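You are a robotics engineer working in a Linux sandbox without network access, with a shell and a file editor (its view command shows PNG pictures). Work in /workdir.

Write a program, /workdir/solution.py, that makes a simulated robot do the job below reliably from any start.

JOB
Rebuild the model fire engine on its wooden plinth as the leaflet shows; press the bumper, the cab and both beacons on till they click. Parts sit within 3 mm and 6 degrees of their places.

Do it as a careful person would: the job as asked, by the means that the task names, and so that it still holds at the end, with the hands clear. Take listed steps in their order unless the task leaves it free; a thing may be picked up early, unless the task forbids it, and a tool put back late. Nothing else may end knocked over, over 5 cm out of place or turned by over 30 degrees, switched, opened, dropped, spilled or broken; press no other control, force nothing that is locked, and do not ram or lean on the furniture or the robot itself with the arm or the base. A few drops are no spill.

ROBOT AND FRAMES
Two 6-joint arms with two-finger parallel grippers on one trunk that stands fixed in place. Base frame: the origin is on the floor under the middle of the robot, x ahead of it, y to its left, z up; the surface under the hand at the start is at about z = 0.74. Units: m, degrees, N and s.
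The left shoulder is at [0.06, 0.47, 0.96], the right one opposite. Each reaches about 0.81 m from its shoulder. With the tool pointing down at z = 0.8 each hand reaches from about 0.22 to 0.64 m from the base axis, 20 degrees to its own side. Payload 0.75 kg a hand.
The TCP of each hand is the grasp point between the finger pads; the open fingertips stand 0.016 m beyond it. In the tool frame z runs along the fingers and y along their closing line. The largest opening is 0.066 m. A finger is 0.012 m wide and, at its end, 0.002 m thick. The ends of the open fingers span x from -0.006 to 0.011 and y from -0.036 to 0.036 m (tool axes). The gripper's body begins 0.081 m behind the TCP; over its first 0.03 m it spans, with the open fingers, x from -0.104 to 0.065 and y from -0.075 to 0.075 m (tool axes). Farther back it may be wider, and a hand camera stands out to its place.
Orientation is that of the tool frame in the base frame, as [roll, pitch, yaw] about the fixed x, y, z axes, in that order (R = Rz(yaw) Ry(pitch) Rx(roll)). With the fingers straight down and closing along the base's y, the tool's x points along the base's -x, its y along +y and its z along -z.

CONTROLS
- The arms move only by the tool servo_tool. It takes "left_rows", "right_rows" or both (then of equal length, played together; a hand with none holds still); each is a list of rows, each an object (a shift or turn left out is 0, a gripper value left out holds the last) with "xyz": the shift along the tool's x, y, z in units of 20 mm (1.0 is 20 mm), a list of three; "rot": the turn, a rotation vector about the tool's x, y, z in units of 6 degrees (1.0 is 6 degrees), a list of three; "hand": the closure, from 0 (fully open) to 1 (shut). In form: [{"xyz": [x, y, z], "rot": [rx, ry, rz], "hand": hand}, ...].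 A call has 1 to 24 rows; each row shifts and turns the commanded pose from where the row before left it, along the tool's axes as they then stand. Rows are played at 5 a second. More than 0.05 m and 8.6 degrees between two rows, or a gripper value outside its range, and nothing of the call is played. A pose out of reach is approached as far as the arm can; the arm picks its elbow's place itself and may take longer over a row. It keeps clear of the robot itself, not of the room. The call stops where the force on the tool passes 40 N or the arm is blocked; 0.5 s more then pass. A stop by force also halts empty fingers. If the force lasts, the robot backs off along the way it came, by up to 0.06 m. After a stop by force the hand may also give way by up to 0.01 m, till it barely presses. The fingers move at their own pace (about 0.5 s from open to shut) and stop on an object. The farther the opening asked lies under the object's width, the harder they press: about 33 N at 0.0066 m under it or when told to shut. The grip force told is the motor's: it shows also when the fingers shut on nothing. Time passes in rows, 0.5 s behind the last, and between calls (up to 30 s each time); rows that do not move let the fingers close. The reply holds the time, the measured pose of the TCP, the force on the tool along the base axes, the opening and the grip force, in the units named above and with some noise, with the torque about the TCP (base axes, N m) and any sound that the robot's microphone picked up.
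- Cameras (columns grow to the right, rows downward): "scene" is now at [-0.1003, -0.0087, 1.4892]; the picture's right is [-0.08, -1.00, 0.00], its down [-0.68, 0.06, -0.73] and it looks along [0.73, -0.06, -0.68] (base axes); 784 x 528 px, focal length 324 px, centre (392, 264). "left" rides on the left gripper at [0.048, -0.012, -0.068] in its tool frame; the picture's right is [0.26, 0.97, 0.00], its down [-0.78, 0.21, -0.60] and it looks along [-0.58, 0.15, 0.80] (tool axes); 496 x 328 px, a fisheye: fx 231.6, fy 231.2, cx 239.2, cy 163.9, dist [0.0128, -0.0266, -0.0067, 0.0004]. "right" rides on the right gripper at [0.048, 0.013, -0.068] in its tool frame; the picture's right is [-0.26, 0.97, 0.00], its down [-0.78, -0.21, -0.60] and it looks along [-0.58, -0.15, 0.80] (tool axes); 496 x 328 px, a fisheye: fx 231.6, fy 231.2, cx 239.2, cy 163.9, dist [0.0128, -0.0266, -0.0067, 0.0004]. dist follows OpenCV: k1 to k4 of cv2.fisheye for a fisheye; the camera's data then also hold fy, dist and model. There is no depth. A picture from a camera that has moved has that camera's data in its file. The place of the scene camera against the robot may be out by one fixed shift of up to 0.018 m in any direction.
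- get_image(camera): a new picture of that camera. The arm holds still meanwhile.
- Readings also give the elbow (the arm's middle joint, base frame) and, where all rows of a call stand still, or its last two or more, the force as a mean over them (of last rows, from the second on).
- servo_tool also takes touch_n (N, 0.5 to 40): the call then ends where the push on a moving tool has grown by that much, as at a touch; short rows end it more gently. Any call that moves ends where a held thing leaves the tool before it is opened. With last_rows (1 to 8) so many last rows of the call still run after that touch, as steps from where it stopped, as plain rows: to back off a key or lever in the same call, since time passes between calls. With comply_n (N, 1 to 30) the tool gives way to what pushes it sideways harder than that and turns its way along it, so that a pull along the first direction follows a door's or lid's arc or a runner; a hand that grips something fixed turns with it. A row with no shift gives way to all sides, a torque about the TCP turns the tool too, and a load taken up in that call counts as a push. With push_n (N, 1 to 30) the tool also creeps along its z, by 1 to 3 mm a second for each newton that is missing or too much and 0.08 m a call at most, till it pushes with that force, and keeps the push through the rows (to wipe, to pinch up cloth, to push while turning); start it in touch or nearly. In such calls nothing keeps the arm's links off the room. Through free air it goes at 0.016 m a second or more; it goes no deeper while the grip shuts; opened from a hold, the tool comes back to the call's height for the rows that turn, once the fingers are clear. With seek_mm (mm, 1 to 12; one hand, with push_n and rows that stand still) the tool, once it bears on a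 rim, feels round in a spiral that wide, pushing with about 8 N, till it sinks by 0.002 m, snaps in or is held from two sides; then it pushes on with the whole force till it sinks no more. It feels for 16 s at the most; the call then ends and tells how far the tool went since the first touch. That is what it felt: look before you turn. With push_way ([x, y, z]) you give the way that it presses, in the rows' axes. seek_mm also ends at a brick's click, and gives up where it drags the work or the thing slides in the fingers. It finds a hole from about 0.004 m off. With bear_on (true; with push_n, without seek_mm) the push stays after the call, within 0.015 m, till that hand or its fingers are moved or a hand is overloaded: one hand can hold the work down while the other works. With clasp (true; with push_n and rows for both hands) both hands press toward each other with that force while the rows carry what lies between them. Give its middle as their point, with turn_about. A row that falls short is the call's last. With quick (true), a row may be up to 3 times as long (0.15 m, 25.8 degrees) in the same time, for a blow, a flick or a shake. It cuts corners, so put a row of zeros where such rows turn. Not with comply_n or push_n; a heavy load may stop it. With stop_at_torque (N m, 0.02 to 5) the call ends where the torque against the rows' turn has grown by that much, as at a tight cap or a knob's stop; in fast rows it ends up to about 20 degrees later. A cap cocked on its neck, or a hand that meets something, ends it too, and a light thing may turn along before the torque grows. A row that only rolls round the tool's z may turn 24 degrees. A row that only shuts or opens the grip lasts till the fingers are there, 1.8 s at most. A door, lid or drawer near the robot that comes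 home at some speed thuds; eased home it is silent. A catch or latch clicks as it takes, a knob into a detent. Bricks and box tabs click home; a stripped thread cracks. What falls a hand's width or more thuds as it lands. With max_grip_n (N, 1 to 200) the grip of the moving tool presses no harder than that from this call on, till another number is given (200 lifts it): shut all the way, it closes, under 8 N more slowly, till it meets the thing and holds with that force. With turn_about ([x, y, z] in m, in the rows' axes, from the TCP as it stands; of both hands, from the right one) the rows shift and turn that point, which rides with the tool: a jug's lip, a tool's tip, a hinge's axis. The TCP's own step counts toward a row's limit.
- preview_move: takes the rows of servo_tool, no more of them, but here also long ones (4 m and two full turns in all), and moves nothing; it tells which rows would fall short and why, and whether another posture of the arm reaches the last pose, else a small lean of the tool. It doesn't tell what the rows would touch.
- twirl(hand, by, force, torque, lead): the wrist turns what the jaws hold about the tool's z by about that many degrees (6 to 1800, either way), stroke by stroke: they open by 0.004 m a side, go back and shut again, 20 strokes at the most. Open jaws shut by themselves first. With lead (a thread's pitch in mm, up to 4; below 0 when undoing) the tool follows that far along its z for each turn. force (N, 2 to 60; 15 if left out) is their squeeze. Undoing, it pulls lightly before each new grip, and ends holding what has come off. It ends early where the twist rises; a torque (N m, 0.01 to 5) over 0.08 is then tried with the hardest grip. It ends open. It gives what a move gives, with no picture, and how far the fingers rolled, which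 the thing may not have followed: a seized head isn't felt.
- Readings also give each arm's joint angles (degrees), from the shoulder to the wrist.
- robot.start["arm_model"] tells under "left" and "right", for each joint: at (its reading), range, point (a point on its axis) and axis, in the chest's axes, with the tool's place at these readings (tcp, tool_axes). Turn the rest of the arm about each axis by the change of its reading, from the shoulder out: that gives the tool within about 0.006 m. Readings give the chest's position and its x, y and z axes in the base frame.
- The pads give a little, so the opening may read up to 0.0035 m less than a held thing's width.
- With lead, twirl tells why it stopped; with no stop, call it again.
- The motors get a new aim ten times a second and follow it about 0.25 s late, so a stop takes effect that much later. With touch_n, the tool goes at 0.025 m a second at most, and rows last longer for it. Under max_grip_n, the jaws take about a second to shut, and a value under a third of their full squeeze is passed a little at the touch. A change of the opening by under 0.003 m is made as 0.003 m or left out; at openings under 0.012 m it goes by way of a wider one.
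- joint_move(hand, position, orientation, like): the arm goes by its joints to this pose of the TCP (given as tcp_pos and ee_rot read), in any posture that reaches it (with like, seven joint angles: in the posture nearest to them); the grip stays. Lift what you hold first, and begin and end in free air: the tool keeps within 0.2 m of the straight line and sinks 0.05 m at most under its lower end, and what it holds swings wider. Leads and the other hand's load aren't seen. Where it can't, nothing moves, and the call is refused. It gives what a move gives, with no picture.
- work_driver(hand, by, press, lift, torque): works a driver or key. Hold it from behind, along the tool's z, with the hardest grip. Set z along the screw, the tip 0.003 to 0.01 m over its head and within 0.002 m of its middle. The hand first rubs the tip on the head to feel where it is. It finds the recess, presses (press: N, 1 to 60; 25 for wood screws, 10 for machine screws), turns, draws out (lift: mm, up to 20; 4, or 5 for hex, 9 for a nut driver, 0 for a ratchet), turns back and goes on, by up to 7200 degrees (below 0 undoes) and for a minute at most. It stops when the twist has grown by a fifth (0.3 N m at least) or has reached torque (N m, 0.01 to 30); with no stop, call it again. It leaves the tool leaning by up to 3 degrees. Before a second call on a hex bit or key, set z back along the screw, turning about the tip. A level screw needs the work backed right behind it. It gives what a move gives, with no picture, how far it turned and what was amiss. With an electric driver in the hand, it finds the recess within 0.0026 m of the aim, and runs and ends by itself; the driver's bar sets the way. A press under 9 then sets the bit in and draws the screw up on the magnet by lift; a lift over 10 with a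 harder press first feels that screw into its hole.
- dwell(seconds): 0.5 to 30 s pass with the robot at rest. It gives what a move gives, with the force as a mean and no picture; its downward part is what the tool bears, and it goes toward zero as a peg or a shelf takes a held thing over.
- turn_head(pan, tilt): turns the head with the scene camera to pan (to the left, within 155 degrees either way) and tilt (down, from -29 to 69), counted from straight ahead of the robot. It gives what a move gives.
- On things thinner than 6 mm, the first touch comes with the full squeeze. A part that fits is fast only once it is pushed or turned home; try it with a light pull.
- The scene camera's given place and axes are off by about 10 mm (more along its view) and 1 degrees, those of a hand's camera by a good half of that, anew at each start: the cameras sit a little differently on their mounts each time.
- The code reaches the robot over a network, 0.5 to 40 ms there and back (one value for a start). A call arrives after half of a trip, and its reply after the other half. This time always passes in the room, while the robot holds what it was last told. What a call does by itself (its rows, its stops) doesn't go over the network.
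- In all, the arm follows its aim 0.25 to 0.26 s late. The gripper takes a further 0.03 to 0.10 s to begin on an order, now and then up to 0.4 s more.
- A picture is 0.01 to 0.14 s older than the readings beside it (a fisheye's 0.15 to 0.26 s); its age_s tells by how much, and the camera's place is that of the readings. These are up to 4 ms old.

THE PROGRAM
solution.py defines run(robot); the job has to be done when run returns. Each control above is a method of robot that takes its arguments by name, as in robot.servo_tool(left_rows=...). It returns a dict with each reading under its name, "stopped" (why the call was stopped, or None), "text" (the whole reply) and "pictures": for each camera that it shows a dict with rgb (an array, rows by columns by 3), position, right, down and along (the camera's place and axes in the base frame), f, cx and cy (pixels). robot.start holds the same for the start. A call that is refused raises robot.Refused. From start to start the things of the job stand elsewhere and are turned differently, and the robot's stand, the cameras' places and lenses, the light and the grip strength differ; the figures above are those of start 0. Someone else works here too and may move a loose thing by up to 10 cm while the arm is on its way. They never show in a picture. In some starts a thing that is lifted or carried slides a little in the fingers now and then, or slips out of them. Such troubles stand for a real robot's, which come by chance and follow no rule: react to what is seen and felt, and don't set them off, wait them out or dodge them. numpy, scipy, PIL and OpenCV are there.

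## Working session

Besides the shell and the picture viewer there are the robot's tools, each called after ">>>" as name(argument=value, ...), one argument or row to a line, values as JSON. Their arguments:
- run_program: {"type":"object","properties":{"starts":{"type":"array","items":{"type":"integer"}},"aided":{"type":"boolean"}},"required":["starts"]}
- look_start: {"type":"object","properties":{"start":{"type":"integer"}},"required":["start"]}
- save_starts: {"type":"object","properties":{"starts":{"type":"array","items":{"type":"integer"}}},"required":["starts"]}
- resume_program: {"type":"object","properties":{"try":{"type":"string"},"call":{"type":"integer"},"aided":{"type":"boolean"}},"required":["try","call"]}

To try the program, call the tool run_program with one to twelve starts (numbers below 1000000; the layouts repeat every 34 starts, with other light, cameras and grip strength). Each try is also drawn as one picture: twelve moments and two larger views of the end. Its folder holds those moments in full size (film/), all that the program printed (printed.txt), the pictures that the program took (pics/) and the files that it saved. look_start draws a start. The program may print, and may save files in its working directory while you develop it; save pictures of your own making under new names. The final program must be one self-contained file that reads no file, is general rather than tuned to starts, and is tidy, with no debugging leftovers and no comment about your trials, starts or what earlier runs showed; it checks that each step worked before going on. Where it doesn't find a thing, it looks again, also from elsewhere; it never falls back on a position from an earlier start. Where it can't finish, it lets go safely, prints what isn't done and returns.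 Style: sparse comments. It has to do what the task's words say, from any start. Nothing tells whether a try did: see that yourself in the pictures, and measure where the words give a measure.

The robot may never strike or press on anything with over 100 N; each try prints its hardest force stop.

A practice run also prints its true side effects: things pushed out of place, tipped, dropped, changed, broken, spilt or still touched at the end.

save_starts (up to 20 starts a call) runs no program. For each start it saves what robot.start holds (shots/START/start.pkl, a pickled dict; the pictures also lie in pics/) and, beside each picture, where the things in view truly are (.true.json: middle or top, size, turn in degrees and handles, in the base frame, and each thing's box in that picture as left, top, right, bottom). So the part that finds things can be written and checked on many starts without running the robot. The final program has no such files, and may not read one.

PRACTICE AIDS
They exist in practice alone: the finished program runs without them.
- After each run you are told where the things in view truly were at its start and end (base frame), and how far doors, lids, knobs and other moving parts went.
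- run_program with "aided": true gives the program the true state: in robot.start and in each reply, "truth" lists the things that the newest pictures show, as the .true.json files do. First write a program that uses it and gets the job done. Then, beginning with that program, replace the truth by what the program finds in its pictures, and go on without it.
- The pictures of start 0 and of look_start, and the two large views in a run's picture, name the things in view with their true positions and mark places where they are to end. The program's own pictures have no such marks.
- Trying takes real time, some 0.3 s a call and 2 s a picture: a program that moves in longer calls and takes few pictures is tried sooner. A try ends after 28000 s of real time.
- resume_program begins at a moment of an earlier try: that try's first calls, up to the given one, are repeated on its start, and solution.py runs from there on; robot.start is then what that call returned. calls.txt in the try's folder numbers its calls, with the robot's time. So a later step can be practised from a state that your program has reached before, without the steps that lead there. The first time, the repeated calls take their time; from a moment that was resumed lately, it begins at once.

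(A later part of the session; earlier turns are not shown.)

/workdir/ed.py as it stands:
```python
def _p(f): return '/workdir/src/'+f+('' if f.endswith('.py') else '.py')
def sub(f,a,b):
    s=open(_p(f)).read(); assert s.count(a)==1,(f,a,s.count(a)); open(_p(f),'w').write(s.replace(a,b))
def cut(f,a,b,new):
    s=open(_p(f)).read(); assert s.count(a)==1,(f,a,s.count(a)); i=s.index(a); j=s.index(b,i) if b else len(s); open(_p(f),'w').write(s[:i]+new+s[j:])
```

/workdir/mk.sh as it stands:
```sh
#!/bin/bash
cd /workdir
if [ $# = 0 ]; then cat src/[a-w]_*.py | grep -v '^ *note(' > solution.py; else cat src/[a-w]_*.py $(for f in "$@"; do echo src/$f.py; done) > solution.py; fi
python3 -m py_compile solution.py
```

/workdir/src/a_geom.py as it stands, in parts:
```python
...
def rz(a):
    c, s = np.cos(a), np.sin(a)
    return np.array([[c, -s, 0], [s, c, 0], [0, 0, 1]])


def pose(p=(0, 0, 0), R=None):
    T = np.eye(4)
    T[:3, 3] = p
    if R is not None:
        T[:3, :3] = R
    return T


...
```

```bash
cd /workdir && sed -n 1,228p src/b_qkit.py
```

```text
def pin(x, y, z, r=2.5, h=7.3):
    return lathe(CREAM, (x, y, z), ((r, 0), (r, h - 2.3), (r - 1.2, h)), sides=12)


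def peg(x, y, z, half, h):
    return block(CREAM, (x - half, x + half), (y - half, y + half), (z - 1, z + h))


def hole(x, y, r=2.7):
    return lathe(BLACK, (x, y, 0), ((r, -0.05), (r, 0.5)), sides=8)


def sides(*solids):
    """These solids and their mirror images in y."""
    return [(paint, points * [1, s, 1], *top) for paint, points, *top in solids for s in (1, -1)]


def ends(*solids):
    """These solids and their mirror images in x."""
    return [(paint, points * [s, 1, 1], *top) for paint, points, *top in solids for s in (1, -1)]


def chassis_solids():
    plinth = np.vstack([block(WOOD, 196, 55.3, (0, 16.3))[1], block(WOOD, 193.8, 53.1, (16.3, 18.4))[1]])
    mudguard = np.array([(-106 + 20.4 * np.cos(a), y, 36 + 20.4 * np.sin(a))
                         for a in np.linspace(0.1, np.pi - 0.1, 12) for y in (30.3, 39)])
    pins = [(-163.5, 14, 31), (-118.2, 12, 36), (-82, 16, 36), (-57, 9, 48.2), (-26, 9, 64), (8, 28, 64), (72, 28, 64)]
    return [(WOOD, plinth), block(RED, (-40.3, 171), 38.8, (35.5, 64), GREY), block(GREY, (-72, -39), 28, (32, 48.2)),
            block(BLACK, (-150, -71), 28, (32, 36)), block(BLACK, (-172.5, -152.5), 24, (27, 31)),
            block(GREY, (170, 182.4), 36.5, (34, 36)), peg(130.2, 0, 64, 4.65, 7.8),
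            *sides((RED, mudguard), lathe(BLACK, (128, 0, 36), ((17.5, 28), (17.5, 39.4)), 1, 24),
                   lathe(BLACK, (-106, 0, 36), ((17.5, 30.4), (17.5, 39.1)), 1, 24), *(pin(*p) for p in pins))]


def bumper_solids():
    return [prism(MIRROR, ((-11.1, 0.01), (-8.3, 38.1), (11.5, 38.1)), (0, 10.9)),
            block(CREAM, (-5.6, 0.9), 21, (10, 11.1)), peg(0.7, -30.2, 10.9, 1.8, 5.7), *sides(hole(0.9, 14)),
            *(pin(x, y, 10.9, 2.1, 6.4) for x, y in ((6.3, 9.1), (6.3, -9.1), (0.8, 30.2)))]


def panel_solids():
    return [block(RED, 4.1, 19.7, (0, 19.7), CHROME), block(CHROME, (-4.4, -3), 5, (3.9, 16.4)),
            *sides(block(CHROME, (-4.6, -3), (6.9, 19.5), (8.2, 15.6)), hole(0, 9.1, 2.3))]


def siren_solids():
    return [block(MIRROR, (-5.2, 6.4), 5.8, (0, 7.3)), lathe(RED, (0, 0, 13.3), ((4, -7.5), (5, -6)), 0),
            lathe(CHROME, (0, 0, 13.3), ((5.8, -6.1), (5.8, 0), (3.3, 6.1), (1, 7.6)), 0), hole(0.6, 0, 2.3)]


def bell_solids():
    return [lathe(BRASS, (0, 0, 0), rings) for rings in (((6.4, 0), (6.4, 1.9), (5.4, 4.3)),
            ((5.4, 3.3), (5.4, 9.8), (4, 13.4)), ((1.5, 12.4), (1.5, 16.7)))]


def interior_solids():
    wheel = apply(pose((-10.7, -11.1, 26.2), ry(0.8)), lathe(CREAM, (0, 0, 0), ((6.2, -0.6), (6.2, 0.6)))[1])
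    return [block(BLACK, (-21.5, -16.2), 20.6, (0, 24.4)), block(BLACK, (-21.4, -4), 20.5, (0, 3.9)),
            block(SEAT, (-5.1, 18.2), 21.8, (0, 12.5)), block(SEAT, (15.2, 21.1), 21.6, (11.5, 33.6)), (CREAM, wheel)]


def cab_solids():
    def ring(front, z):
        half = [(front + 8 - 8 * np.cos(a), 20.7 + 8 * np.sin(a)) for a in np.linspace(0, np.pi / 2, 4)]
        return [(x, s * y, z) for x, y in half + [(36.6, 28.7)] for s in (1, -1)]

    screen = np.array([(x + d, y, z) for x, z in ((-37.1, 28), (-34.4, 50)) for d in (-0.1, 1) for y in (-21, 21)])
    return [(RED, np.array(ring(-37.5, 0) + ring(-37.5, 24.7) + ring(-34, 53.7))), (GLASS, screen),
            block(GLASS, (-27.5, -4.7), 28.8, (28, 50)), block(GLASS, (1.1, 24.5), 28.8, (28, 50)),
            block(GLASS, (35, 36.7), 17.5, (32.4, 46.9)), *sides(pin(-9.8, 16.1, 53.7, 2.3, 6.7))]


def beacon_solids():
    return [lathe(AMBER, (0, 0, 0), ((5.6, 3.5), (5.6, 10.3), (4.5, 12.6), (2.7, 13.9))),
            lathe(CHROME, (0, 0, 0), ((5.9, 0), (5.9, 3.5)))]


def cradle_solids():
    return [block(RED, 5.9, 15.8, (0, 25.6)), *sides(block(RED, 5.9, (8.7, 15.8), (0, 37.9)), hole(0, 9))]


def cover_solids():
    return [block(GREY, 12.9, 16, (0, 25.9)), *sides(hole(0, 9)),
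            *(block(BLACK, 8.9, 16.1, (z - 0.8, z + 0.8)) for z in (8.5, 14.2, 19.9))]


def ladder_solids():
    return [*sides(block(YELLOW, 51.8, (5.4, 7.5), (8.8, 14))), *ends(block(RED, (26.5, 37.5), 6.5, (0, 7.3))),
            *(block(YELLOW, (8.1 * k - 0.8, 8.1 * k + 0.8), 5.9, (10.3, 11.9)) for k in range(-6, 7))]


def locker_solids():
    return [block(GREY, 45.1, 7.9, (0, 13.8)), *ends(block(BLACK, (19.6, 24.8), 8, (7.5, 10.8)), hole(32, 0))]


def turret_solids():
    return [lathe(GREY, (0, 0, 0), ((24, 0), (24, 7.3)), sides=32), block(RED, 10.6, 10.6, (6, 25.6)),
            pin(0, 0, 25.6, 3.1, 7.6)]


def main_boom_solids():
    return [block(WHITE, 97.2, 7.9, (0, 13.7)), lathe(RED, (85.3, 0, 6.5), ((5.6, -8.3), (5.6, 8.3)), 1),
            block(BLACK, (-59.3, 67.2), 8, (1.3, 12.6)), pin(-85.3, 0, 13.7), pin(42.7, 0, 13.7), hole(85.1, 0, 3.3)]


def basket_boom_solids():
    return [block(WHITE, (-114, 84.7), 6.9, (0, 11.8)), block(WHITE, (84, 114.8), 10.9, (0, 2.8)),
            peg(100.9, 0, 2.8, 3.2, 6.8), lathe(BLACK, (-106.2, 0, 5.8), ((5.2, -7.3), (5.2, 7.3)), 1),
            block(BLACK, (-88, 74.8), 7, (1.5, 10.7)), hole(-102, 0), hole(26, 0)]


def basket_solids():
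    walls = [block(RED, 11.8, 17.9, (0, 9))]
    for paint, z in ((RED, (0, 24.5)), (WHITE, (24.5, 26))):
        walls += ends(block(paint, (10.1, 11.9), 18, z)) + sides(block(paint, 11.9, (16.2, 18), z))
    return walls


ROUND = 24
PAD = np.array([3.9, 0, 13.5])
FAN = np.array([pose(R=ry(a) @ rz(b)) @ pose(-PAD) for a in np.arange(0, 360, 7.5) * DEG for b in (0, np.pi)])


def fan(at, axis, slant=np.eye(3)):
    """The tool poses, from all round, whose jaws close on this point along this axis."""
    y, x = np.eye(3)["xy".index(axis)], np.eye(3)["yx".index(axis)]
    return pose(at, slant @ np.stack([x, y, np.cross(x, y)], 1)) @ FAN


class Kind:
    """A sort of part. Each grip is (closing axis, width, points where the fingertips may meet).

    'entry' is how far it slides onto its pins and 'sheath' how far over other parts; 'play' is how far it
    may be off and still find them. 'press' is where to press it till it clicks, 'tail' where to hold it down
    so that it can't tip, and 'weak' lists grips that are only good for fetching it.
    """

    def __init__(self, name, solids, grips, symmetry=1, entry=7.3, sheath=0, play=1.3, press=None, tail=None,
                 mistakes=(), weak=()):
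        self.name, self.shape, self.entry, self.play = name, Shape(solids), entry, play
        self.press, self.tail, self.mistakes = press, tail, mistakes
        self.spins = np.array([pose(R=rz(2 * np.pi * k / symmetry)) for k in range(symmetry)])
        paints = np.concatenate(self.shape.paints)
        self.round, self.paints = symmetry == ROUND, np.unique(np.where(paints == MIRROR, CHROME, paints))
        faces = [np.eye(3), rx(np.pi), ry(np.pi / 2), rx(np.pi / 2), rx(-np.pi / 2), ry(-np.pi / 2)]
        self.rests = [R for R in faces[:{1: 6, 2: 4}.get(symmetry, 3)]
                      if np.abs(R[2]) @ self.shape.size < 3.5 * (np.abs(R[:2]) @ self.shape.size).min()]
        self.lead_in = max(entry, sheath) + 4
        self.grips, self.weak = [(axis, width, at) for axis, width, points in grips for at in points], weak
        grasps = [(T, width, rank) for rank, (axis, width, at) in enumerate(self.grips) for T in fan(at, axis)]
        self.grasps, self.widths, self.ranks = (np.array(column) for column in zip(*grasps))

    def slanted(self, up):
        """Grasps for where no square one serves, with their widths and how much worse they are. 'up' is in the part's axes."""
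        grips, frame = [(*grip, 0) for grip in self.grips] + [(*grip, 2) for grip in self.weak], np.eye(3)
        if up[2] < 0.7:
            k = np.abs(up).argmax()
            frame = np.roll(np.eye(3), 2 - k, 1) * [1, np.sign(up[k]), np.sign(up[k])]
            size, middle = np.abs(self.shape.size @ frame), self.shape.middle @ frame
            grips = [("xy"[j], size[j] / 1.5, middle + share * size * np.eye(3)[1 - j] + UP * max(size[2] / 2 - 6, 0), 6 * abs(share))
                     for j in (0, 1) for share in (0, -0.15, 0.15, -0.3, 0.3) if size[j] < 62]
        spun = self.round and up[2] > 0.7
        yaws, grasps = np.arange(0, 180, 15) if spun else np.arange(-36, 37, 12), []
        for (axis, width, at, cost), roll, yaw, drop in itertools.product(grips, range(-24, 25, 8), yaws, (-1.5, 0, 1.5, 3)):
            j, askew = "xy".index(axis), 0 if spun else yaw
            slant = frame @ rz(yaw * DEG) @ (ry, rx)[j](roll * DEG)
            line, point, reach = slant[:, j], frame @ (np.array(at) - UP * drop), 0.9 * width + 4
            depths, _, normals = zip(*(self.shape.cast(point - way * reach, way[None]) for way in (line, -line)))
            (a, b), facing = np.ravel(depths), np.abs(np.vstack(normals) @ np.c_[line, frame @ rz((yaw - askew) * DEG)[:, j]])
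            if (facing > [0.75, 0.85]).all() and 2 * reach - a - b > 0.8 * width:
                cost += (roll / 12) ** 2 + (askew / 18) ** 2 + 0.1 * abs(drop) + 6 * (width < 5)
                grasps += [(T, 2 * reach - a - b + 0.2 * abs(askew), cost) for T in fan(point + line * (a - b) / 2, axis, slant)]
        return (np.array(column) for column in zip(*grasps))

    def differ(self, A, B):
        """Whether two poses are more than a small error apart."""
        return min(np.linalg.norm(offset(A @ spin, B)[3:]) for spin in self.spins) > 25 * DEG


CHASSIS = Kind("chassis", chassis_solids(), [("y", 110, [(0, 0, 10)])])
CHASSIS.rests = CHASSIS.rests[:1]
BEACON = Kind("beacon", beacon_solids(), [("y", 11.4, [(0, 0, 6.5), (0, 0, 8.5)])], ROUND, 6.7, press=(0, 0, 13.9))
INTERIOR = Kind("interior", interior_solids(), [("x", 42.6, [(0, 0, 20)]), ("y", 43.2, [(18, 0, 25)])])

# What goes where, in the leaflet's order: name, kind, the thing that carries it, its seat on that.
STEPS = [
    ("bumper", Kind("bumper", bumper_solids(), [("x", 22.6, [(0.2, 0, 9), (0.2, 0, 10.5)])], press=(-1.5, 0, 11),
                    weak=[("y", 22.4, (6.3, 0, 13))] + [(axis, width, (0.8, y, z)) for y in (-30.2, 30.2)
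                                                        for axis, width, z in (("x", 21, 8.5), ("x", 3.6, 13), ("y", 3.6, 13))]),
     "chassis", (-164.4, 0, 31)),
    ("headlight panel", Kind("panel", panel_solids(), [("y", 39.4, [(0, 0, 13)]), ("x", 8.4, [(0, 0, 13)])],
                             entry=6.4, mistakes=[pose(R=rz(np.pi))]),
     "bumper", (6.3, 0, 10.9)),
    ("siren", Kind("siren", siren_solids(), [("y", 11.6, [(-1, 0, 12), (-2.5, 0, 14)]), ("x", 14.5, [(0, 0, 11)])],
                   entry=5.7, play=0.7, mistakes=[pose(R=rz(k * np.pi / 4)) for k in range(1, 8)]), "bumper", (0.1, -30.2, 10.9)),
    ("bell", Kind("bell", bell_solids(), [("y", 11.6, [(0, 0, 9)])], ROUND, 6.4),
     "bumper", (0.8, 30.2, 10.9)),
    ("interior", INTERIOR, "chassis", (-121.7, 0, 36)),
    ("cab", Kind("cab", cab_solids(), [("y", 57.4, [(5, 0, 40), (5, 0, 46)])], press=(0, 0, 53.7), sheath=34),
     "chassis", (-113, 0, 36)),
    ("left beacon", BEACON, "cab", (-9.8, -16.1, 53.7)),
    ("right beacon", BEACON, "cab", (-9.8, 16.1, 53.7)),
    ("engine cover", Kind("cover", cover_solids(), [("y", 32, [(0, 0, 17), (0, 0, 22)]), ("x", 25.8, [(0, 0, 17)])], 2),
     "chassis", (-57, 0, 48.2)),
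    ("cradle", Kind("cradle", cradle_solids(), [("y", 31.6, [(0, 0, 24), (0, 0, 31)]), ("x", 11.8, [(0, 0, 18)])], 2),
     "chassis", (-26, 0, 64)),
    ("ladder", Kind("ladder", ladder_solids(), [("y", 15, [(0, 0, 9), (15, 0, 9), (-15, 0, 9)])], 2,
                    mistakes=[pose((8.1, 0, 0)), pose((-8.1, 0, 0))], weak=[("y", 15, (x, 0, 10.5)) for x in (-40, -25, 25, 40)]),
     "chassis", (40, 28, 64)),
    ("locker", Kind("locker", locker_solids(), [("y", 15.8, [(0, 0, 7.5), (12, 0, 9), (-12, 0, 9)])], 2,
                    weak=[("y", 15.8, (x, 0, 9)) for x in (-36, 36)]),
     "chassis", (40, -28, 64)),
    ("turret", Kind("turret", turret_solids(), [("y", 21.2, [(0, 0, 16), (0, 0, 20)])], 4, 7.8, play=0.7),
     "chassis", (130.2, 0, 64)),
    ("main boom", Kind("main boom", main_boom_solids(), [("y", 15.8, [(0, 0, 7), (20, 0, 8), (-20, 0, 8)])], entry=12.3,
                       weak=[("y", 15.8, (x, 0, 8)) for x in (-60, 60)]),
     "chassis", (45.1, 0, 89.6)),
    ("basket boom", Kind("basket boom", basket_boom_solids(), [("y", 13.8, [(-20, 0, 6.5), (0, 0, 7.5), (-40, 0, 7.5)])],
                         tail=(-80, 0, 11.8), weak=[("y", 13.8, (x, 0, 7.5)) for x in (-75, 50)]),
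     "main boom", (16.7, 0, 14.6)),
    ("basket", Kind("basket", basket_solids(), [("y", 36, [(0, 0, 15), (0, 0, 20)]), ("x", 23.8, [(0, 0, 17)])], 2, 6.8, play=0.7),
     "basket boom", (100.9, 0, 2.8)),
]
PARTS = [kind for _, kind, *_ in STEPS]

# The leaflet's stand, the wall beside the table, and the robot's own foot (in the base frame).
```

```bash
cd /workdir && cat > /tmp/e3.py <<'E'
from ed import *
sub('b_qkit','4, 7.8, play=0.7),','4, 7.8, play=0.7,\n                    mistakes=[pose(R=rz(k * np.pi / 6)) for k in (1, 2)]),')
E
PYTHONPATH=/workdir python3 /tmp/e3.py && ./mk.sh x_log && cat > mon.sh <<'E'
#!/bin/bash
for i in $(seq 1 400); do echo "$(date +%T) $(free -m | awk '/Mem/{print $3}') $(ps -eo rss,args | awk '/python/&&!/awk/{printf "%d ", $1/1024}')"; sleep 15; done > /tmp/mon.txt
E
chmod +x mon.sh; (setsid nohup ./mon.sh >/dev/null 2>&1 &)
```

```text
(no output)
```

>>> run_program(
  starts=[107,117,102,119,121,122],
  aided=true,
)

```text
start 107: the program ran to its end; ended at 2633 s after 2396 calls; force stops 0; side effects: none; picture: runs/022_start107/film.png
truly, at the start (base frame, m): fire engine chassis middle [0.52, -0.043, 0.784], turned 92.0 degrees; headlight panel middle [0.511, 0.192, 0.757], turned -2.0 degrees; brass bell middle [0.585, 0.3, 0.756], turned -54.0 degrees; siren middle [0.545, 0.283, 0.758], turned 94.0 degrees; cab interior middle [0.441, 0.206, 0.765], turned 111.0 degrees; engine cover middle [0.325, 0.22, 0.761], turned -55.0 degrees; tool locker middle [0.536, -0.435, 0.755], turned 65.0 degrees; yellow ladder middle [0.526, -0.297, 0.755], turned -43.0 degrees; boom cradle middle [0.361, 0.088, 0.767], turned 92.0 degrees; boom turret middle [0.424, -0.468, 0.764], turned -18.0 degrees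; main boom middle [0.403, -0.118, 0.758], turned 106.0 degrees; basket boom middle [0.302, -0.21, 0.754], turned 94.0 degrees; rescue basket middle [0.31, -0.415, 0.76], turned -11.0 degrees; front bumper middle [0.715, 0.232, 0.748], turned 161.0 degrees; fire engine cab middle [0.412, 0.294, 0.778], turned -97.0 degrees; amber beacon middle [0.411, 0.119, 0.755], turned -85.0 degrees
truly, at the end (base frame, m): fire engine chassis middle [0.52, -0.043, 0.784], turned 92.0 degrees; headlight panel middle [0.525, -0.2, 0.8], turned 92.0 degrees; cab interior middle [0.524, -0.164, 0.801], turned 92.0 degrees; engine cover middle [0.522, -0.1, 0.809], turned -88.0 degrees; tool locker middle [0.547, -0.003, 0.819], turned 92.0 degrees; yellow ladder middle [0.491, -0.004, 0.819], turned -88.0 degrees; boom cradle middle [0.521, -0.069, 0.831], turned 92.0 degrees; boom turret middle [0.517, 0.087, 0.828], turned -178.0 degrees; main boom middle [0.52, 0.002, 0.848], turned 92.0 degrees; basket boom middle [0.519, 0.019, 0.858], turned 91.0 degrees; rescue basket middle [0.516, 0.12, 0.868], turned 92.0 degrees; front bumper middle [0.525, -0.207, 0.788], turned 92.0 degrees; fire engine cab middle [0.524, -0.155, 0.814], turned 92.0 degrees; amber beacon middle [0.508, -0.165, 0.845], turned -127.0 degrees; amber beacon middle [0.54, -0.164, 0.845], turned -136.0 degrees
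Stopped: the siren's seat is out of reach. Not done: siren.
built 15 calls 2396 pictures 248 troubles [' bumper the grip on the bumper missed', ' headlight panel things have been moved', ' interior things have been moved']

start 117: the program ran to its end; ended at 1739 s after 1478 calls; force stops 0; side effects: none; picture: runs/022_start117/film.png
truly, at the start (base frame, m): fire engine chassis middle [0.498, -0.039, 0.784], turned -89.0 degrees; headlight panel middle [0.6, 0.308, 0.755], turned 76.0 degrees; brass bell middle [0.561, 0.183, 0.756], turned -116.0 degrees; siren middle [0.479, 0.187, 0.758], turned -90.0 degrees; cab interior middle [0.308, 0.361, 0.765], turned 22.0 degrees; engine cover middle [0.319, 0.251, 0.761], turned 135.0 degrees; tool locker middle [0.546, -0.297, 0.755], turned -123.0 degrees; yellow ladder middle [0.488, -0.335, 0.755], turned -86.0 degrees; boom cradle middle [0.508, -0.441, 0.767], turned 145.0 degrees; boom turret middle [0.351, -0.309, 0.764], turned 4.0 degrees; main boom middle [0.379, -0.066, 0.758], turned 94.0 degrees; basket boom middle [0.318, -0.059, 0.754], turned -88.0 degrees; rescue basket middle [0.409, -0.435, 0.76], turned -77.0 degrees; front bumper middle [0.505, 0.223, 0.756], turned -93.0 degrees; fire engine cab middle [0.422, 0.312, 0.778], turned -91.0 degrees; amber beacon middle [0.268, 0.18, 0.755], turned -87.0 degrees
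truly, at the end (base frame, m): fire engine chassis middle [0.498, -0.04, 0.784], turned -89.0 degrees; headlight panel middle [0.495, 0.118, 0.8], turned -89.0 degrees; siren middle [0.465, 0.123, 0.8], turned -91.0 degrees; cab interior middle [0.496, 0.082, 0.801], turned -89.0 degrees; engine cover middle [0.497, 0.017, 0.809], turned 91.0 degrees; tool locker middle [0.472, -0.08, 0.819], turned 91.0 degrees; boom cradle middle [0.497, -0.013, 0.831], turned 92.0 degrees; boom turret middle [0.502, -0.17, 0.828], turned 1.0 degrees; main boom middle [0.499, -0.085, 0.848], turned -88.0 degrees; basket boom middle [0.5, -0.102, 0.858], turned -88.0 degrees; rescue basket middle [0.502, -0.202, 0.868], turned 91.0 degrees; front bumper middle [0.495, 0.124, 0.788], turned -89.0 degrees; fire engine cab middle [0.496, 0.073, 0.814], turned -89.0 degrees; amber beacon middle [0.48, 0.082, 0.845], turned -44.0 degrees
built 16 calls 1478 pictures 174 troubles []

start 102: the program ran to its end; ended at 1556 s after 1283 calls; force stops 0; side effects: none; picture: runs/022_start102/film.png
truly, at the start (base frame, m): fire engine chassis middle [0.498, -0.068, 0.784], turned -90.0 degrees; headlight panel middle [0.676, 0.259, 0.749], turned -47.0 degrees; brass bell middle [0.515, 0.317, 0.756], turned 123.0 degrees; siren middle [0.502, 0.249, 0.758], turned -76.0 degrees; cab interior middle [0.377, 0.18, 0.765], turned -137.0 degrees; engine cover middle [0.288, 0.14, 0.761], turned -101.0 degrees; tool locker middle [0.675, -0.335, 0.747], turned 95.0 degrees; yellow ladder middle [0.559, -0.346, 0.755], turned -99.0 degrees; boom cradle middle [0.294, -0.298, 0.767], turned -36.0 degrees; boom turret middle [0.354, -0.3, 0.764], turned -144.0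 degrees; main boom middle [0.388, -0.073, 0.758], turned -87.0 degrees; basket boom middle [0.318, -0.084, 0.754], turned -89.0 degrees; rescue basket middle [0.288, -0.358, 0.76], turned -136.0 degrees; front bumper middle [0.543, 0.167, 0.756], turned 67.0 degrees; fire engine cab middle [0.365, 0.37, 0.778], turned -125.0 degrees; amber beacon middle [0.547, 0.35, 0.755], turned -94.0 degrees
truly, at the end (base frame, m): fire engine chassis middle [0.498, -0.068, 0.784], turned -90.0 degrees; headlight panel middle [0.497, 0.09, 0.8], turned -90.0 degrees; siren middle [0.467, 0.095, 0.8], turned -90.0 degrees; cab interior middle [0.497, 0.054, 0.801], turned -90.0 degrees; engine cover middle [0.497, -0.011, 0.809], turned -89.0 degrees; tool locker middle [0.47, -0.108, 0.819], turned 90.0 degrees; boom cradle middle [0.498, -0.042, 0.831], turned -90.0 degrees; boom turret middle [0.499, -0.198, 0.828], turned -180.0 degrees; main boom middle [0.498, -0.113, 0.848], turned -89.0 degrees; basket boom middle [0.498, -0.13, 0.858], turned -89.0 degrees; rescue basket middle [0.5, -0.23, 0.868], turned -90.0 degrees; front bumper middle [0.497, 0.096, 0.788], turned -89.0 degrees; fire engine cab middle [0.497, 0.045, 0.814], turned -90.0 degrees; amber beacon middle [0.481, 0.054, 0.845], turned -119.0 degrees; amber beacon middle [0.513, 0.054, 0.845], turned -2.0 degrees
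built 16 calls 1283 pictures 160 troubles []

start 119: the program ran to its end; ended at 1408 s after 1248 calls; force stops 0; side effects: none; picture: runs/022_start119/film.png
truly, at the start (base frame, m): fire engine chassis middle [0.496, -0.051, 0.784], turned -91.0 degrees; headlight panel middle [0.583, 0.07, 0.757], turned 174.0 degrees; siren middle [0.513, 0.247, 0.758], turned -147.0 degrees; cab interior middle [0.501, 0.389, 0.765], turned -41.0 degrees; engine cover middle [0.283, 0.103, 0.761], turned -58.0 degrees; tool locker middle [0.49, -0.43, 0.755], turned -161.0 degrees; yellow ladder middle [0.596, -0.361, 0.752], turned 116.0 degrees; boom cradle middle [0.415, -0.318, 0.767], turned 38.0 degrees; boom turret middle [0.319, -0.392, 0.764], turned -58.0 degrees; main boom middle [0.386, -0.055, 0.758], turned -88.0 degrees; basket boom middle [0.408, 0.194, 0.754], turned 172.0 degrees; rescue basket middle [0.326, -0.27, 0.76], turned -135.0 degrees; front bumper middle [0.592, 0.338, 0.756], turned 174.0 degrees; fire engine cab middle [0.38, 0.308, 0.778], turned -49.0 degrees; amber beacon middle [0.337, 0.101, 0.755], turned -82.0 degrees; amber beacon middle [0.365, 0.099, 0.755], turned 4.0 degrees
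truly, at the end (base frame, m): fire engine chassis middle [0.496, -0.05, 0.784], turned -90.0 degrees; headlight panel middle [0.497, 0.107, 0.8], turned -91.0 degrees; siren middle [0.466, 0.113, 0.8], turned -90.0 degrees; cab interior middle [0.496, 0.071, 0.801], turned -90.0 degrees; engine cover middle [0.496, 0.007, 0.809], turned -90.0 degrees; tool locker middle [0.468, -0.09, 0.819], turned -90.0 degrees; boom cradle middle [0.496, -0.024, 0.831], turned -90.0 degrees; boom turret middle [0.495, -0.18, 0.828], turned -90.0 degrees; main boom middle [0.496, -0.095, 0.848], turned -91.0 degrees; basket boom middle [0.495, -0.113, 0.858], turned -91.0 degrees; rescue basket middle [0.494, -0.213, 0.868], turned -91.0 degrees; front bumper middle [0.496, 0.114, 0.788], turned -90.0 degrees; fire engine cab middle [0.496, 0.062, 0.814], turned -91.0 degrees; amber beacon middle [0.48, 0.072, 0.845], turned -7.0 degrees
built 16 calls 1248 pictures 150 troubles []

start 121: the program ran to its end; ended at 2565 s after 1810 calls; force stops 0; side effects: none; picture: runs/022_start121/film.png
truly, at the start (base frame, m): fire engine chassis middle [0.461, -0.081, 0.784], turned -90.0 degrees; headlight panel middle [0.534, 0.231, 0.757], turned -118.0 degrees; brass bell middle [0.439, 0.224, 0.756], turned 165.0 degrees; siren middle [0.668, 0.139, 0.75], turned 2.0 degrees; cab interior middle [0.519, 0.324, 0.765], turned -69.0 degrees; engine cover middle [0.361, 0.072, 0.761], turned -95.0 degrees; tool locker middle [0.529, -0.466, 0.755], turned -166.0 degrees; yellow ladder middle [0.571, -0.393, 0.752], turned -177.0 degrees; boom cradle middle [0.315, -0.105, 0.767], turned 179.0 degrees; boom turret middle [0.292, -0.312, 0.764],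 turned 52.0 degrees; main boom middle [0.351, -0.086, 0.758], turned -88.0 degrees; basket boom middle [0.276, -0.146, 0.754], turned 92.0 degrees; rescue basket middle [0.322, -0.507, 0.76], turned 109.0 degrees; front bumper middle [0.499, 0.168, 0.756], turned -74.0 degrees; fire engine cab middle [0.42, 0.334, 0.778], turned -40.0 degrees; amber beacon middle [0.262, 0.194, 0.755], turned -127.0 degrees
truly, at the end (base frame, m): fire engine chassis middle [0.461, -0.081, 0.784], turned -90.0 degrees; headlight panel middle [0.461, 0.077, 0.8], turned -89.0 degrees; brass bell middle [0.492, 0.082, 0.799], turned 31.0 degrees; cab interior middle [0.462, 0.04, 0.801], turned -90.0 degrees; engine cover middle [0.461, -0.024, 0.809], turned -90.0 degrees; tool locker middle [0.433, -0.121, 0.819], turned -90.0 degrees; boom cradle middle [0.461, -0.055, 0.831], turned 90.0 degrees; boom turret middle [0.461, -0.211, 0.828], turned 0.0 degrees; main boom middle [0.461, -0.126, 0.848], turned -90.0 degrees; basket boom middle [0.461, -0.143, 0.858], turned -90.0 degrees; rescue basket middle [0.461, -0.243, 0.868], turned -90.0 degrees; front bumper middle [0.461, 0.083, 0.788], turned -90.0 degrees; fire engine cab middle [0.461, 0.032, 0.814], turned -90.0 degrees; amber beacon middle [0.477, 0.041, 0.845], turned -57.0 degrees; amber beacon middle [0.456, 0.024, 0.845], turned 123.0 degrees
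No click was heard from the beacon.
Stopped: the siren is nowhere to be seen. Not done: siren.
built 15 calls 1810 pictures 252 troubles [" siren the siren isn't where it was"]

start 122: the program ran to its end; ended at 1659 s after 1433 calls; force stops 1, the hardest at 40 N; side effects: none; picture: runs/022_start122/film.png
truly, at the start (base frame, m): fire engine chassis middle [0.507, -0.035, 0.784], turned -91.0 degrees; headlight panel middle [0.553, 0.313, 0.757], turned 76.0 degrees; brass bell middle [0.575, 0.206, 0.756], turned 130.0 degrees; siren middle [0.567, 0.283, 0.758], turned -67.0 degrees; cab interior middle [0.37, 0.193, 0.765], turned 161.0 degrees; engine cover middle [0.286, 0.242, 0.761], turned -73.0 degrees; tool locker middle [0.581, -0.326, 0.755], turned 29.0 degrees; yellow ladder middle [0.484, -0.415, 0.755], turned 38.0 degrees; boom cradle middle [0.402, -0.346, 0.767], turned 45.0 degrees; boom turret middle [0.399, -0.267, 0.764], turned 61.0 degrees; main boom middle [0.396, -0.067, 0.758], turned -86.0 degrees; basket boom middle [0.327, -0.079, 0.754], turned -88.0 degrees; rescue basket middle [0.298, -0.348, 0.76], turned -146.0 degrees; front bumper middle [0.492, 0.318, 0.756], turned -178.0 degrees; fire engine cab middle [0.384, 0.283, 0.778], turned -146.0 degrees; amber beacon middle [0.361, -0.123, 0.755], turned 130.0 degrees
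truly, at the end (base frame, m): fire engine chassis middle [0.507, -0.035, 0.784], turned -91.0 degrees; headlight panel middle [0.509, 0.122, 0.8], turned -91.0 degrees; siren middle [0.48, 0.128, 0.8], turned -95.0 degrees; cab interior middle [0.509, 0.086, 0.801], turned -91.0 degrees; engine cover middle [0.508, 0.022, 0.809], turned -90.0 degrees; tool locker middle [0.479, -0.075, 0.819], turned 89.0 degrees; boom cradle middle [0.507, -0.01, 0.831], turned -91.0 degrees; boom turret middle [0.505, -0.165, 0.828], turned -1.0 degrees; main boom middle [0.506, -0.08, 0.848], turned -91.0 degrees; basket boom middle [0.506, -0.097, 0.858], turned -91.0 degrees; rescue basket middle [0.504, -0.197, 0.868], turned -91.0 degrees; front bumper middle [0.51, 0.129, 0.788], turned -90.0 degrees; fire engine cab middle [0.509, 0.077, 0.814], turned -91.0 degrees; amber beacon middle [0.493, 0.087, 0.845], turned 18.0 degrees
built 16 calls 1433 pictures 165 troubles [' interior the interior slipped out']
```

```bash
cd /workdir; sort -k2 -n /tmp/mon.txt | tail -2; pkill -f mon.sh; grep -h "cpu" runs/022_*/notes.txt; grep -E 'find |found|PLAN|TROUBLE|RESULT|SITS|GONE|STRAY|tipping|>>' runs/022_start107/notes.txt | cut -c1-210 | awk '/RESULT .* True TRUTH \[-?[01]\.[0-9 ] +-?[01]\.[0-9 ] +-?[01]\.[0-9 ]?\]/{next} {print}' | head -120
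```

```text
[1283] cpu 160 rss 630
[2396] cpu 218 rss 622
[1478] cpu 167 rss 583
[1248] cpu 131 rss 514
[1810] cpu 357 rss 606
[1433] cpu 151 rss 548
[78] find 20 missing [] []
[78]    found chassis [83. 24. 36.] 1.47 0.80 
[78]    find took 2 s
[78] find 20 missing ['turret'] [('basket boom', ([-134., -145.,    6.]), (1.49), (0.2)), ('cover', ([-116.,  286.,   13.]), (1.48), (0.08)), ('cradle', ([-78., 153.,  19.]), (1.08), (0.25)), ('panel', ([ 72., 
[104] find 27 missing ['turret'] [('cover', ([-116.,  286.,   13.]), (1.65), (0.14)), ('panel', ([ 72., 259.,  10.]), (1.09), (0.14))]
[121] find 30 missing ['turret'] [('cover', ([-116.,  286.,   13.]), (1.64), (0.1))]
[129] find 32 missing ['turret'] []
[133] find 4 missing [] [('turret', ([ -38., -326.,   17.]), (1.68), (0.31))]
[136] find 5 missing [] [('turret', ([ -38., -326.,   17.]), (1.59), (0.29))]
[139] find 6 missing [] []
[139]    found cover [-116.  286.   13.] 1.64 0.12 TRUTH [ 1.1 -0.5  0.3] yaw -180 tilt 0/0
[139]    find took 61 s
[139] PLAN bumper left cost 12.8 width 6.1 opening 32.0 [276.2  301.24   0.68] -> False False [ 0.47 -0.4  -0.79]
[172] TROUBLE bumper the grip on the bumper missed
[178] find 1 missing [] [('bumper', ([288., 293.,   1.]), (1.34), (0.19))]
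[181] find 2 missing [] [('bumper', ([287., 293.,   1.]), (1.24), (0.2))]
[184] find 3 missing [] []
[184]    found bumper [288. 293.   1.] 1.25 0.22 TRUTH [-0.3 -0.2 -0.4] yaw 1 tilt 0/0
[184]    find took 2 s
[184] PLAN bumper left cost 14.4 width 6.2 opening 32.0 [287.62 293.28   0.67] -> False False [ 0.61 -0.22 -0.76]
[232] find 1 missing [] [('bumper', ([-121.,   68.,    9.]), (1.52), (0.31))]
[235] find 2 missing [] [('bumper', ([-121.,   68.,    9.]), (1.48), (0.38))]
[239] find 3 missing [] []
[239]    found bumper [-121.   68.    9.] 1.52 0.42 TRUTH [ 1.2  0.3 -0.4] yaw -0 tilt 0/0
[239]    find took 2 s
[239] PLAN bumper right cost 0.7 width 22.6 opening 38.6 [-120.69   67.87    8.67] -> [  89.42 -140.21   31.04] True [-0. -0. -1.]
[317]    SITS bumper 59 0.12 -0.01 1.24 0.07 0.38 -0.38 [(-1.09)] there 0.82
[342]    >> servo_tool None ['heard: snap']
[345] PLAN headlight panel left cost 5.2 width 39.4 opening 55.4 [ 72.04 259.58   9.87] -> [-119.77   79.91    0.05] False [ 0.  0. -1.]
[391] PLAN headlight panel right cost 0.2 width 39.4 opening 55.4 [-120.65   80.9     9.88] -> [  89.33 -133.66   42.  ] True [ 0. -0. -1.]
[397]    STRAY [-110.99   62.97    5.  ] 109 66
[397] TROUBLE headlight panel things have been moved
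[401] find 1 missing [] []
[401]    find took 0 s
[401] PLAN headlight panel right cost 0.4 width 39.4 opening 55.4 [-120.65   80.97    9.88] -> [  89.33 -133.66   42.  ] True [ 0. -0. -1.]
[465]    SITS panel 73 0.17 -0.07 0.46 0.00 0.16 0.04 [(-1.45), (-0.5)] there 0.42
[465] PLAN siren left cost 6.6 width 11.6 opening 32.0 [105.42 350.21   9.52] -> [-119.96   79.97    0.05] False [ 0. -0. -1.]
[512] PLAN siren right cost 2.2 width 14.5 opening 32.0 [-119.58   78.25    9.52] -> [ 119.88 -138.67   42.03] True [ 0.08  0.1  -0.99]
[593]    SITS siren 85 -0.03 -0.08 0.75 0.14 -0.04 0.01 [(-0.48), (-0.37), (-0.56), (-0.51), (-0.49), (-0.45), (-0.7), (-0.61)] there 0.76
[593] PLAN bell left cost 5.2 width 11.6 opening 32.0 [144.78 368.87   8.35] -> [-120.   80.    0.] False [ 0.13 -0.03 -0.99]
[632] PLAN bell right cost 0.1 width 11.6 opening 32.0 [-118.32   76.87    8.35] -> [  59.51 -140.36   41.94] True [-0.  0. -1.]
[680]    SITS bell 96 0.04 0.02 0.96 -0.07 -0.01 -0.00 [(-1.16)] there 0.81
[680] PLAN interior left cost 5.6 width 43.2 opening 59.2 [  1.03 272.42  16.8 ] -> [-120.15   80.13    0.  ] False [ 0. -0. -1.]
[684]    STRAY [ -6.4  295.51   5.  ] 45 97
[684] TROUBLE interior things have been moved
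[688] find 1 missing [] []
[688]    find took 0 s
[688] PLAN interior left cost 5.7 width 42.6 opening 58.6 [  1.03 272.44  16.79] -> [-120.15   80.13    0.  ] False [ 0.12  0.05 -0.99]
[737] PLAN interior right cost 0.3 width 42.6 opening 58.6 [-119.48   80.05   16.8 ] -> [ 88.18 -97.77  36.04] True [ 0.08  0.1  -0.99]
[786]    SITS interior 109 0.08 -0.22 0.12 0.13 -0.04 0.18 [(-0.89)] there 0.85
[786]    RESULT interior 109 True TRUTH [ 0.3 -0.3  0.3] yaw 0 tilt 0/0
[786] PLAN cab left cost 5.5 width 57.4 opening 66.0 [-28.08 361.1   30.2 ] -> [-119.62   80.14    0.  ] False [-0.  0. -1.]
[829] PLAN cab right cost 0.5 width 57.4 opening 66.0 [-120.08   81.31   30.2 ] -> [ 87.59 -88.62  36.09] True [ 0.12  0.04 -0.99]
[912]    SITS cab 120 0.05 0.22 1.05 -0.73 0.04 -0.29 [(-1.04)] there 0.61
[930]    >> servo_tool None ['heard: snap']
[933] PLAN left beacon right cost 0.7 width 11.4 opening 32.0 [-11.23  66.9    6.96] -> [104.31 -98.48  89.74] True [ 0.13  0.22 -0.97]
[982]    SITS beacon 127 0.04 0.06 1.09 -0.07 0.04 -0.00 [(-0.55)] there 0.48
[982]    RESULT beacon 127 True TRUTH [ 2.  -2.1 27.6] yaw 11 tilt 2/0
[1005]    >> servo_tool None ['heard: snap']
[1008] PLAN right beacon left cost 5.1 width 11.4 opening 32.0 [-28.18 185.37   6.95] -> [-120.   80.    0.] False [ 0. -0. -1.]
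[1050] PLAN right beacon right cost 0.2 width 11.4 opening 32.0 [-119.54   80.91    6.95] -> [ 72.03 -98.89  89.67] True [ 0.07  0.11 -0.99]
[1108]    SITS beacon 139 0.01 -0.00 0.85 0.01 0.02 -0.00 [(-0.39)] there 0.51
[1124]    >> servo_tool None ['heard: snap']
[1127] PLAN engine cover left cost 6.9 width 32.0 opening 48.0 [-115.71  285.73   12.97] -> [-120.     80.      0.05] False [ 0. -0. -1.]
[1166] find 1 missing [] [('cover', ([-120.,   83.,   13.]), (1.5), (0.14))]
[1170] find 2 missing [] [('cover', ([-120.,   83.,   13.]), (1.45), (0.13))]
[1174] find 3 missing [] []
[1174]    found cover [-120.   83.   13.] 1.55 0.15 TRUTH [1.2 0.3 0.3] yaw -180 tilt 0/0
[1174]    find took 3 s
[1174] PLAN engine cover right cost 2.3 width 32.0 opening 48.0 [-119.86   82.84   12.98] -> [ 85.72 -32.95  48.19] True [ 0.02  0.13 -0.99]
[1240]    SITS cover 154 0.04 0.00 1.08 -0.21 0.07 -0.10 [(-0.67)] there 0.85
[1240] PLAN cradle right cost 2.8 width 31.6 opening 47.6 [-77.56 153.27  18.99] -> [84.36 -1.81 64.01] True [-0.02  0.38 -0.92]
[1448]    SITS cradle 167 -0.13 0.07 0.56 0.20 -0.30 -0.38 [(-1.03)] there 0.75
[1448] PLAN ladder right cost 3.3 width 15.0 opening 32.0 [  90.89 -230.36    7.  ] -> [53.68 62.69 63.99] True [-0.37  0.34 -0.87]
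[1500]    SITS ladder 173 -0.11 0.20 -0.06 0.03 -0.20 -0.01 [(-1.79), (-1.29), (-1.43)] there 0.83
[1500] PLAN locker right cost 12.9 width 15.8 opening 32.0 [ 103.55 -368.84    6.93] -> [-120.     40.      0.05] False [ 0. -0. -1.]
[1537] PLAN locker left cost 8.8 width 15.8 opening 32.0 [-122.47   37.54    6.92] -> [109.76  64.41  64.04] True [-0.3  -0.53 -0.79]
[1666]    SITS locker 187 0.06 0.16 0.79 -0.10 -0.22 -0.01 [(-0.73)] there 0.46
[1666]    RESULT locker 187 True TRUTH [ 0.3 -0.1  0.3] yaw 0 tilt 0/0
[1666] PLAN turret right cost 6.5 width 21.2 opening 37.2 [ -37.79 -325.5    16.58] -> [-120.   40.    0.] False [ 0. -0. -1.]
[1716] PLAN turret left cost 1.7 width 21.2 opening 37.2 [-120.15   40.03   16.6 ] -> [ 77.7  153.49  64.13] True [-0.13 -0.23 -0.97]
[1787]    SITS turret 198 0.14 0.11 0.32 -0.09 0.19 -0.03 [(-0.97), (-0.66), (-0.67)] there 0.72
[1787]    RESULT turret 198 True TRUTH [ 0.6  0.1 -0.5] yaw 0 tilt 0/0
[1787] PLAN main boom left cost 5.8 width 15.8 opening 32.0 [-33.37 -52.02  10.54] -> [81.63 68.91 89.67] True [ 0.17 -0.58 -0.79]
[1857]    SITS main boom 204 0.00 0.01 0.85 -0.32 -0.01 0.40 [(0.31)] there 0.18
[1857]    RESULT main boom 204 True TRUTH [ 1.3 -5.9  4.1] yaw -1 tilt 2/0
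[1857] PLAN basket boom right cost 6.2 width 13.8 opening 32.0 [-133.84 -145.32    5.93] -> [ 80.57  85.72 104.29] True [-0.04  0.5  -0.87]
[2188]    SITS basket boom 223 -0.01 -0.00 0.72 -0.10 -0.03 0.07 [(0.2)] there -0.02
[2188]    RESULT basket boom 223 True TRUTH [ 1.1 -3.3  4.1] yaw 0 tilt 2/0
[2188] PLAN basket right cost 6.5 width 36.0 opening 52.0 [-123.34 -350.92   13.  ] -> [-100.   40.    0.] False [-0.13  0.02 -0.99]
[2231] PLAN basket left cost 1.5 width 36.0 opening 52.0 [-101.81   40.84   13.  ] -> [ 79.83 186.89 107.13] True [ 0.13 -0.23 -0.97]
[2356]    SITS basket 237 0.22 -0.04 0.78 0.10 0.21 -0.22 [(-1.46)] there 0.69
[2361]    SITS panel 238 -0.00 0.01 0.81 -0.16 0.03 -0.02 [(-1.52), (-0.44)] there 0.25
[2364]    SITS siren 239 -0.09 -0.04 1.00 0.03 -0.09 -0.02 [(-0.62), (-0.87), (-0.47), (0.03), (0.4), (0.11), (0.03), (0.09)] there 0.34
[2364]    RESULT siren 239 False TRUTH [-0.9  0.9  1. ] yaw -180 tilt 0/0
[2367]    SITS bell 240 -0.07 0.07 0.93 -0.11 -0.08 0.00 [(-0.95)] there 0.83
[2370]    SITS cover 241 -0.12 -0.03 0.61 -0.07 -0.42 -0.03 [(-0.53)] there 0.69
[2373]    SITS cradle 242 0.02 -0.13 0.68 -0.02 0.06 0.10 [(-0.63)] there 0.68
[2376]    SITS ladder 243 -0.14 -0.12 0.05 0.11 -0.29 -0.08 [(-1.63), (-1.32), (-1.21)] there 0.83
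[2380]    SITS locker 244 -0.26 -0.01 0.81 0.01 -0.38 0.04 [(-0.03)] there 0.78
[2386]    SITS turret 245 -0.01 0.13 0.85 -0.20 -0.02 -0.02 [(-0.94), (-0.64), (-0.67)] there 0.74
[2386]    RESULT turret 245 True TRUTH [ 0.3 -0.2 -0.4] yaw 0 tilt 0/0
[2389]    SITS main boom 246 -0.14 -0.01 0.16 -0.05 -0.23 0.05 [(-0.56)] there 0.10
[2392]    SITS basket boom 247 -0.06 -0.00 0.45 0.15 0.01 -0.15 [(-1.06)] there 0.17
[2392]    RESULT basket boom 247 True TRUTH [ 0.1 -0.4  0.1] yaw -1 tilt 0/0
[2395]    SITS basket 248 0.14 -0.06 0.75 0.03 0.13 -0.15 [(-1.38)] there 0.69sort: cannot read: /tmp/mon.txt: No such file or directory
```

```bash
cd /workdir && awk '/CKPT main boom/{f=1} /CKPT basket boom/{exit} f' runs/022_start107/notes.txt | cut -c1-190; awk '/CKPT cradle/{f=1} /CKPT ladder/{exit} f' runs/022_start107/notes.txt | grep -E "held|in hand|locate|watch ch" | cut -c1-170 | head -24
```

```text
[1787] CKPT main boom
[1787] PLAN main boom left cost 5.8 width 15.8 opening 32.0 [-33.37 -52.02  10.54] -> [81.63 68.91 89.67] True [ 0.17 -0.58 -0.79]
[1791]    locate 199 0.06 -0.14 0.00 -0.00 -0.00 -0.07 share 0.86 TRUTH [ 1.   0.1 -0.3] yaw 1 tilt 0/0
[1791]    likeness 1.82
[1797]    locate 200 0.02 0.03 0.01 -0.00 -0.00 -0.01 share 0.88 TRUTH [ 1.   0.1 -0.3] yaw 1 tilt 0/0
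[1808]    settle True 6 [0.41 0.65 3.44] -> [-0.57 -0.02  0.25] [ 0.4   0.14 -0.1 ] trim [-0.1  -0.05  0.64  0.23 -0.03  0.04]
[1810]    gripped 15.2 21.4
[1812]    held 201 -1.95 0.06 -1.52 0.17 -0.15 -0.24 0.86
[1813]    astray -1.24 -0.05 -1.07 0.34 0.57 -0.51 [-1.42  0.16 -0.95]
[1816]    follow 0 match 0.47/0.47 share 0.73/0.73
[1816]    in hand 202 -0.02 0.04 0.01 0.01 0.03 0.08 width 15.2 TRUTH [ 1.2 -2.5 -0.1] yaw -0 tilt 0/1
[1816]    watch chassis -0.50 0.04 0.00 0.00 -0.00 -0.06 0.67
[1822]    settle False 6 [ 0.07  3.74 13.89] -> [-0.    0.17 -0.19] [ 0.23 -0.16 -0.29] trim [-0.09 -0.55  1.   -0.04 -0.28  0.35]
[1824]    look left 203 True 0.10 0.08 2.19 -0.19 -0.25 0.08
[1824]    follow 0 match 0.46/0.46 share 0.73/0.73
[1824]    in hand 203 -0.01 0.02 0.01 -0.01 0.00 0.06 width 15.2 TRUTH [ 1.  -2.8  0.7] yaw 0 tilt 1/1
[1824]    watch chassis 0.06 0.09 0.00 0.00 -0.00 -0.03 0.76
[1833]    settle True 9 [ 0.42 -0.12  4.07] -> [ 0.07  0.3  -0.29] [ 0.13 -0.35 -0.  ] trim [-0.01 -0.25  0.44 -0.08 -0.22  0.25]
[1834]    down 12.8 [ 1.49 -0.55 15.54] [-0.07 -0.6   0.08] [-16.2, 10.7, 0.5]
[1835]    down 11.3 [ 1.36  0.52 12.81] [ 0.12 -0.28  0.24] [-0.3, -0.1, 3.9]
[1836]    down 9.8 [ 0.29 -0.   10.64] [-0.27 -0.2   0.06] [1.3, -0.2, 3.9]
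[1837]    down 8.3 [ 0.02 -0.6   8.3 ] [-0.26 -0.2  -0.25] [-5.2, 3.5, 3.4]
[1838]    down 6.8 [-0.18  0.21  6.08] [-0.29  0.27  0.28] [7.1, -4.1, 4.1]
[1839]    down 5.3 [-0.37  0.13  5.65] [-0.18  0.11  0.2 ] [-11.8, 9.2, 2.7]
[1840]    down 3.8 [ 0.59 -0.29  5.99] [-0.27 -0.04  0.03] [-16.1, 8.8, 2.1]
[1841]    down 2.3 [ 0.67 -0.39  4.58] [-0.27 -0.04  0.02] [-14.8, 9.7, 4.9]
[1842]    down 0.8 [ 0.76 -0.52  4.62] [-0.37  0.03  0.06] [-12.5, 8.9, 5.7]
[1843]    down -0.7 [ 1.39 -1.94  4.44] [-0.76 -0.3   0.19] [6.2, -2.7, 9.1]
[1844]    down -2.2 [ 1.5  -2.24  4.34] [-0.76 -0.38  0.15] [10.2, -4.7, 10.0]
[1857]    SITS main boom 204 0.00 0.01 0.85 -0.32 -0.01 0.40 [(0.31)] there 0.18
[1857]    RESULT main boom 204 True TRUTH [ 1.3 -5.9  4.1] yaw -1 tilt 2/0
[1243]    locate 155 0.04 -0.22 0.01 -0.01 0.00 0.68 share 0.62 TRUTH [0.2 0.5 0.2] yaw -1 tilt 0/0
[1249]    locate 156 0.01 -0.01 0.01 -0.01 0.00 -0.15 share 0.57 TRUTH [0.2 0.5 0.2] yaw -1 tilt 0/0
[1275]    held 157 -0.14 0.00 -0.06 -0.14 0.00 -0.01 0.40
[1279]    in hand 158 -0.05 0.01 -0.01 0.01 0.01 -0.01 width 31.4 TRUTH [0.1 2.3 0.6] yaw -1 tilt 1/1
[1279]    watch chassis -0.20 -0.12 -0.00 0.00 -0.00 0.07 0.68
[1284]    in hand 159 -0.04 0.00 -0.01 0.00 0.01 -0.02 width 31.4 TRUTH [ 0.2  2.2 -0.1] yaw -1 tilt 1/0
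[1284]    watch chassis -0.05 -0.12 -0.00 -0.00 0.00 0.01 0.74
[1302]    in hand 160 0.00 -0.00 0.00 -0.03 -0.01 -0.00 width 31.4 TRUTH [0.1 1.7 0.4] yaw -1 tilt 0/0
[1302]    watch chassis -0.03 -0.08 -0.01 -0.00 0.01 -0.03 0.87
[1324]    in hand 161 -0.02 0.00 -0.00 -0.01 -0.00 -0.01 width 31.4 TRUTH [-0.7  1.9 -0. ] yaw -1 tilt 0/0
[1324]    watch chassis 0.05 -0.08 -0.01 -0.00 0.01 -0.02 0.85
[1347]    in hand 162 -0.01 0.00 -0.00 -0.01 -0.00 0.00 width 31.4 TRUTH [-0.2  2.   0.3] yaw -1 tilt 1/0
[1347]    watch chassis -0.00 -0.09 -0.01 -0.00 0.01 -0.03 0.85
[1369]    in hand 163 0.01 0.00 0.00 -0.01 -0.03 0.01 width 31.4 TRUTH [-0.   2.2 -0.1] yaw -1 tilt 1/0
[1369]    watch chassis 0.03 -0.07 -0.01 -0.00 0.01 0.02 0.86
[1389]    in hand 164 0.00 -0.00 0.00 -0.02 -0.03 0.00 width 31.4 TRUTH [0.3 2.3 0. ] yaw -1 tilt 1/0
[1389]    watch chassis -0.02 0.15 -0.00 -0.00 0.00 0.02 0.86
[1408]    in hand 165 -0.15 0.00 0.35 0.00 -0.05 -0.00 width 31.4 TRUTH [0.3 2.4 0.4] yaw -1 tilt 1/0
[1408]    watch chassis -0.04 -0.03 -0.01 -0.00 0.00 -0.01 0.85
[1423]    in hand 166 -0.01 0.00 -0.00 -0.01 -0.01 0.01 width 31.4 TRUTH [-0.7  2.   0.8] yaw -1 tilt 0/0
[1423]    watch chassis 0.05 0.04 -0.01 -0.00 0.00 0.04 0.81
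```

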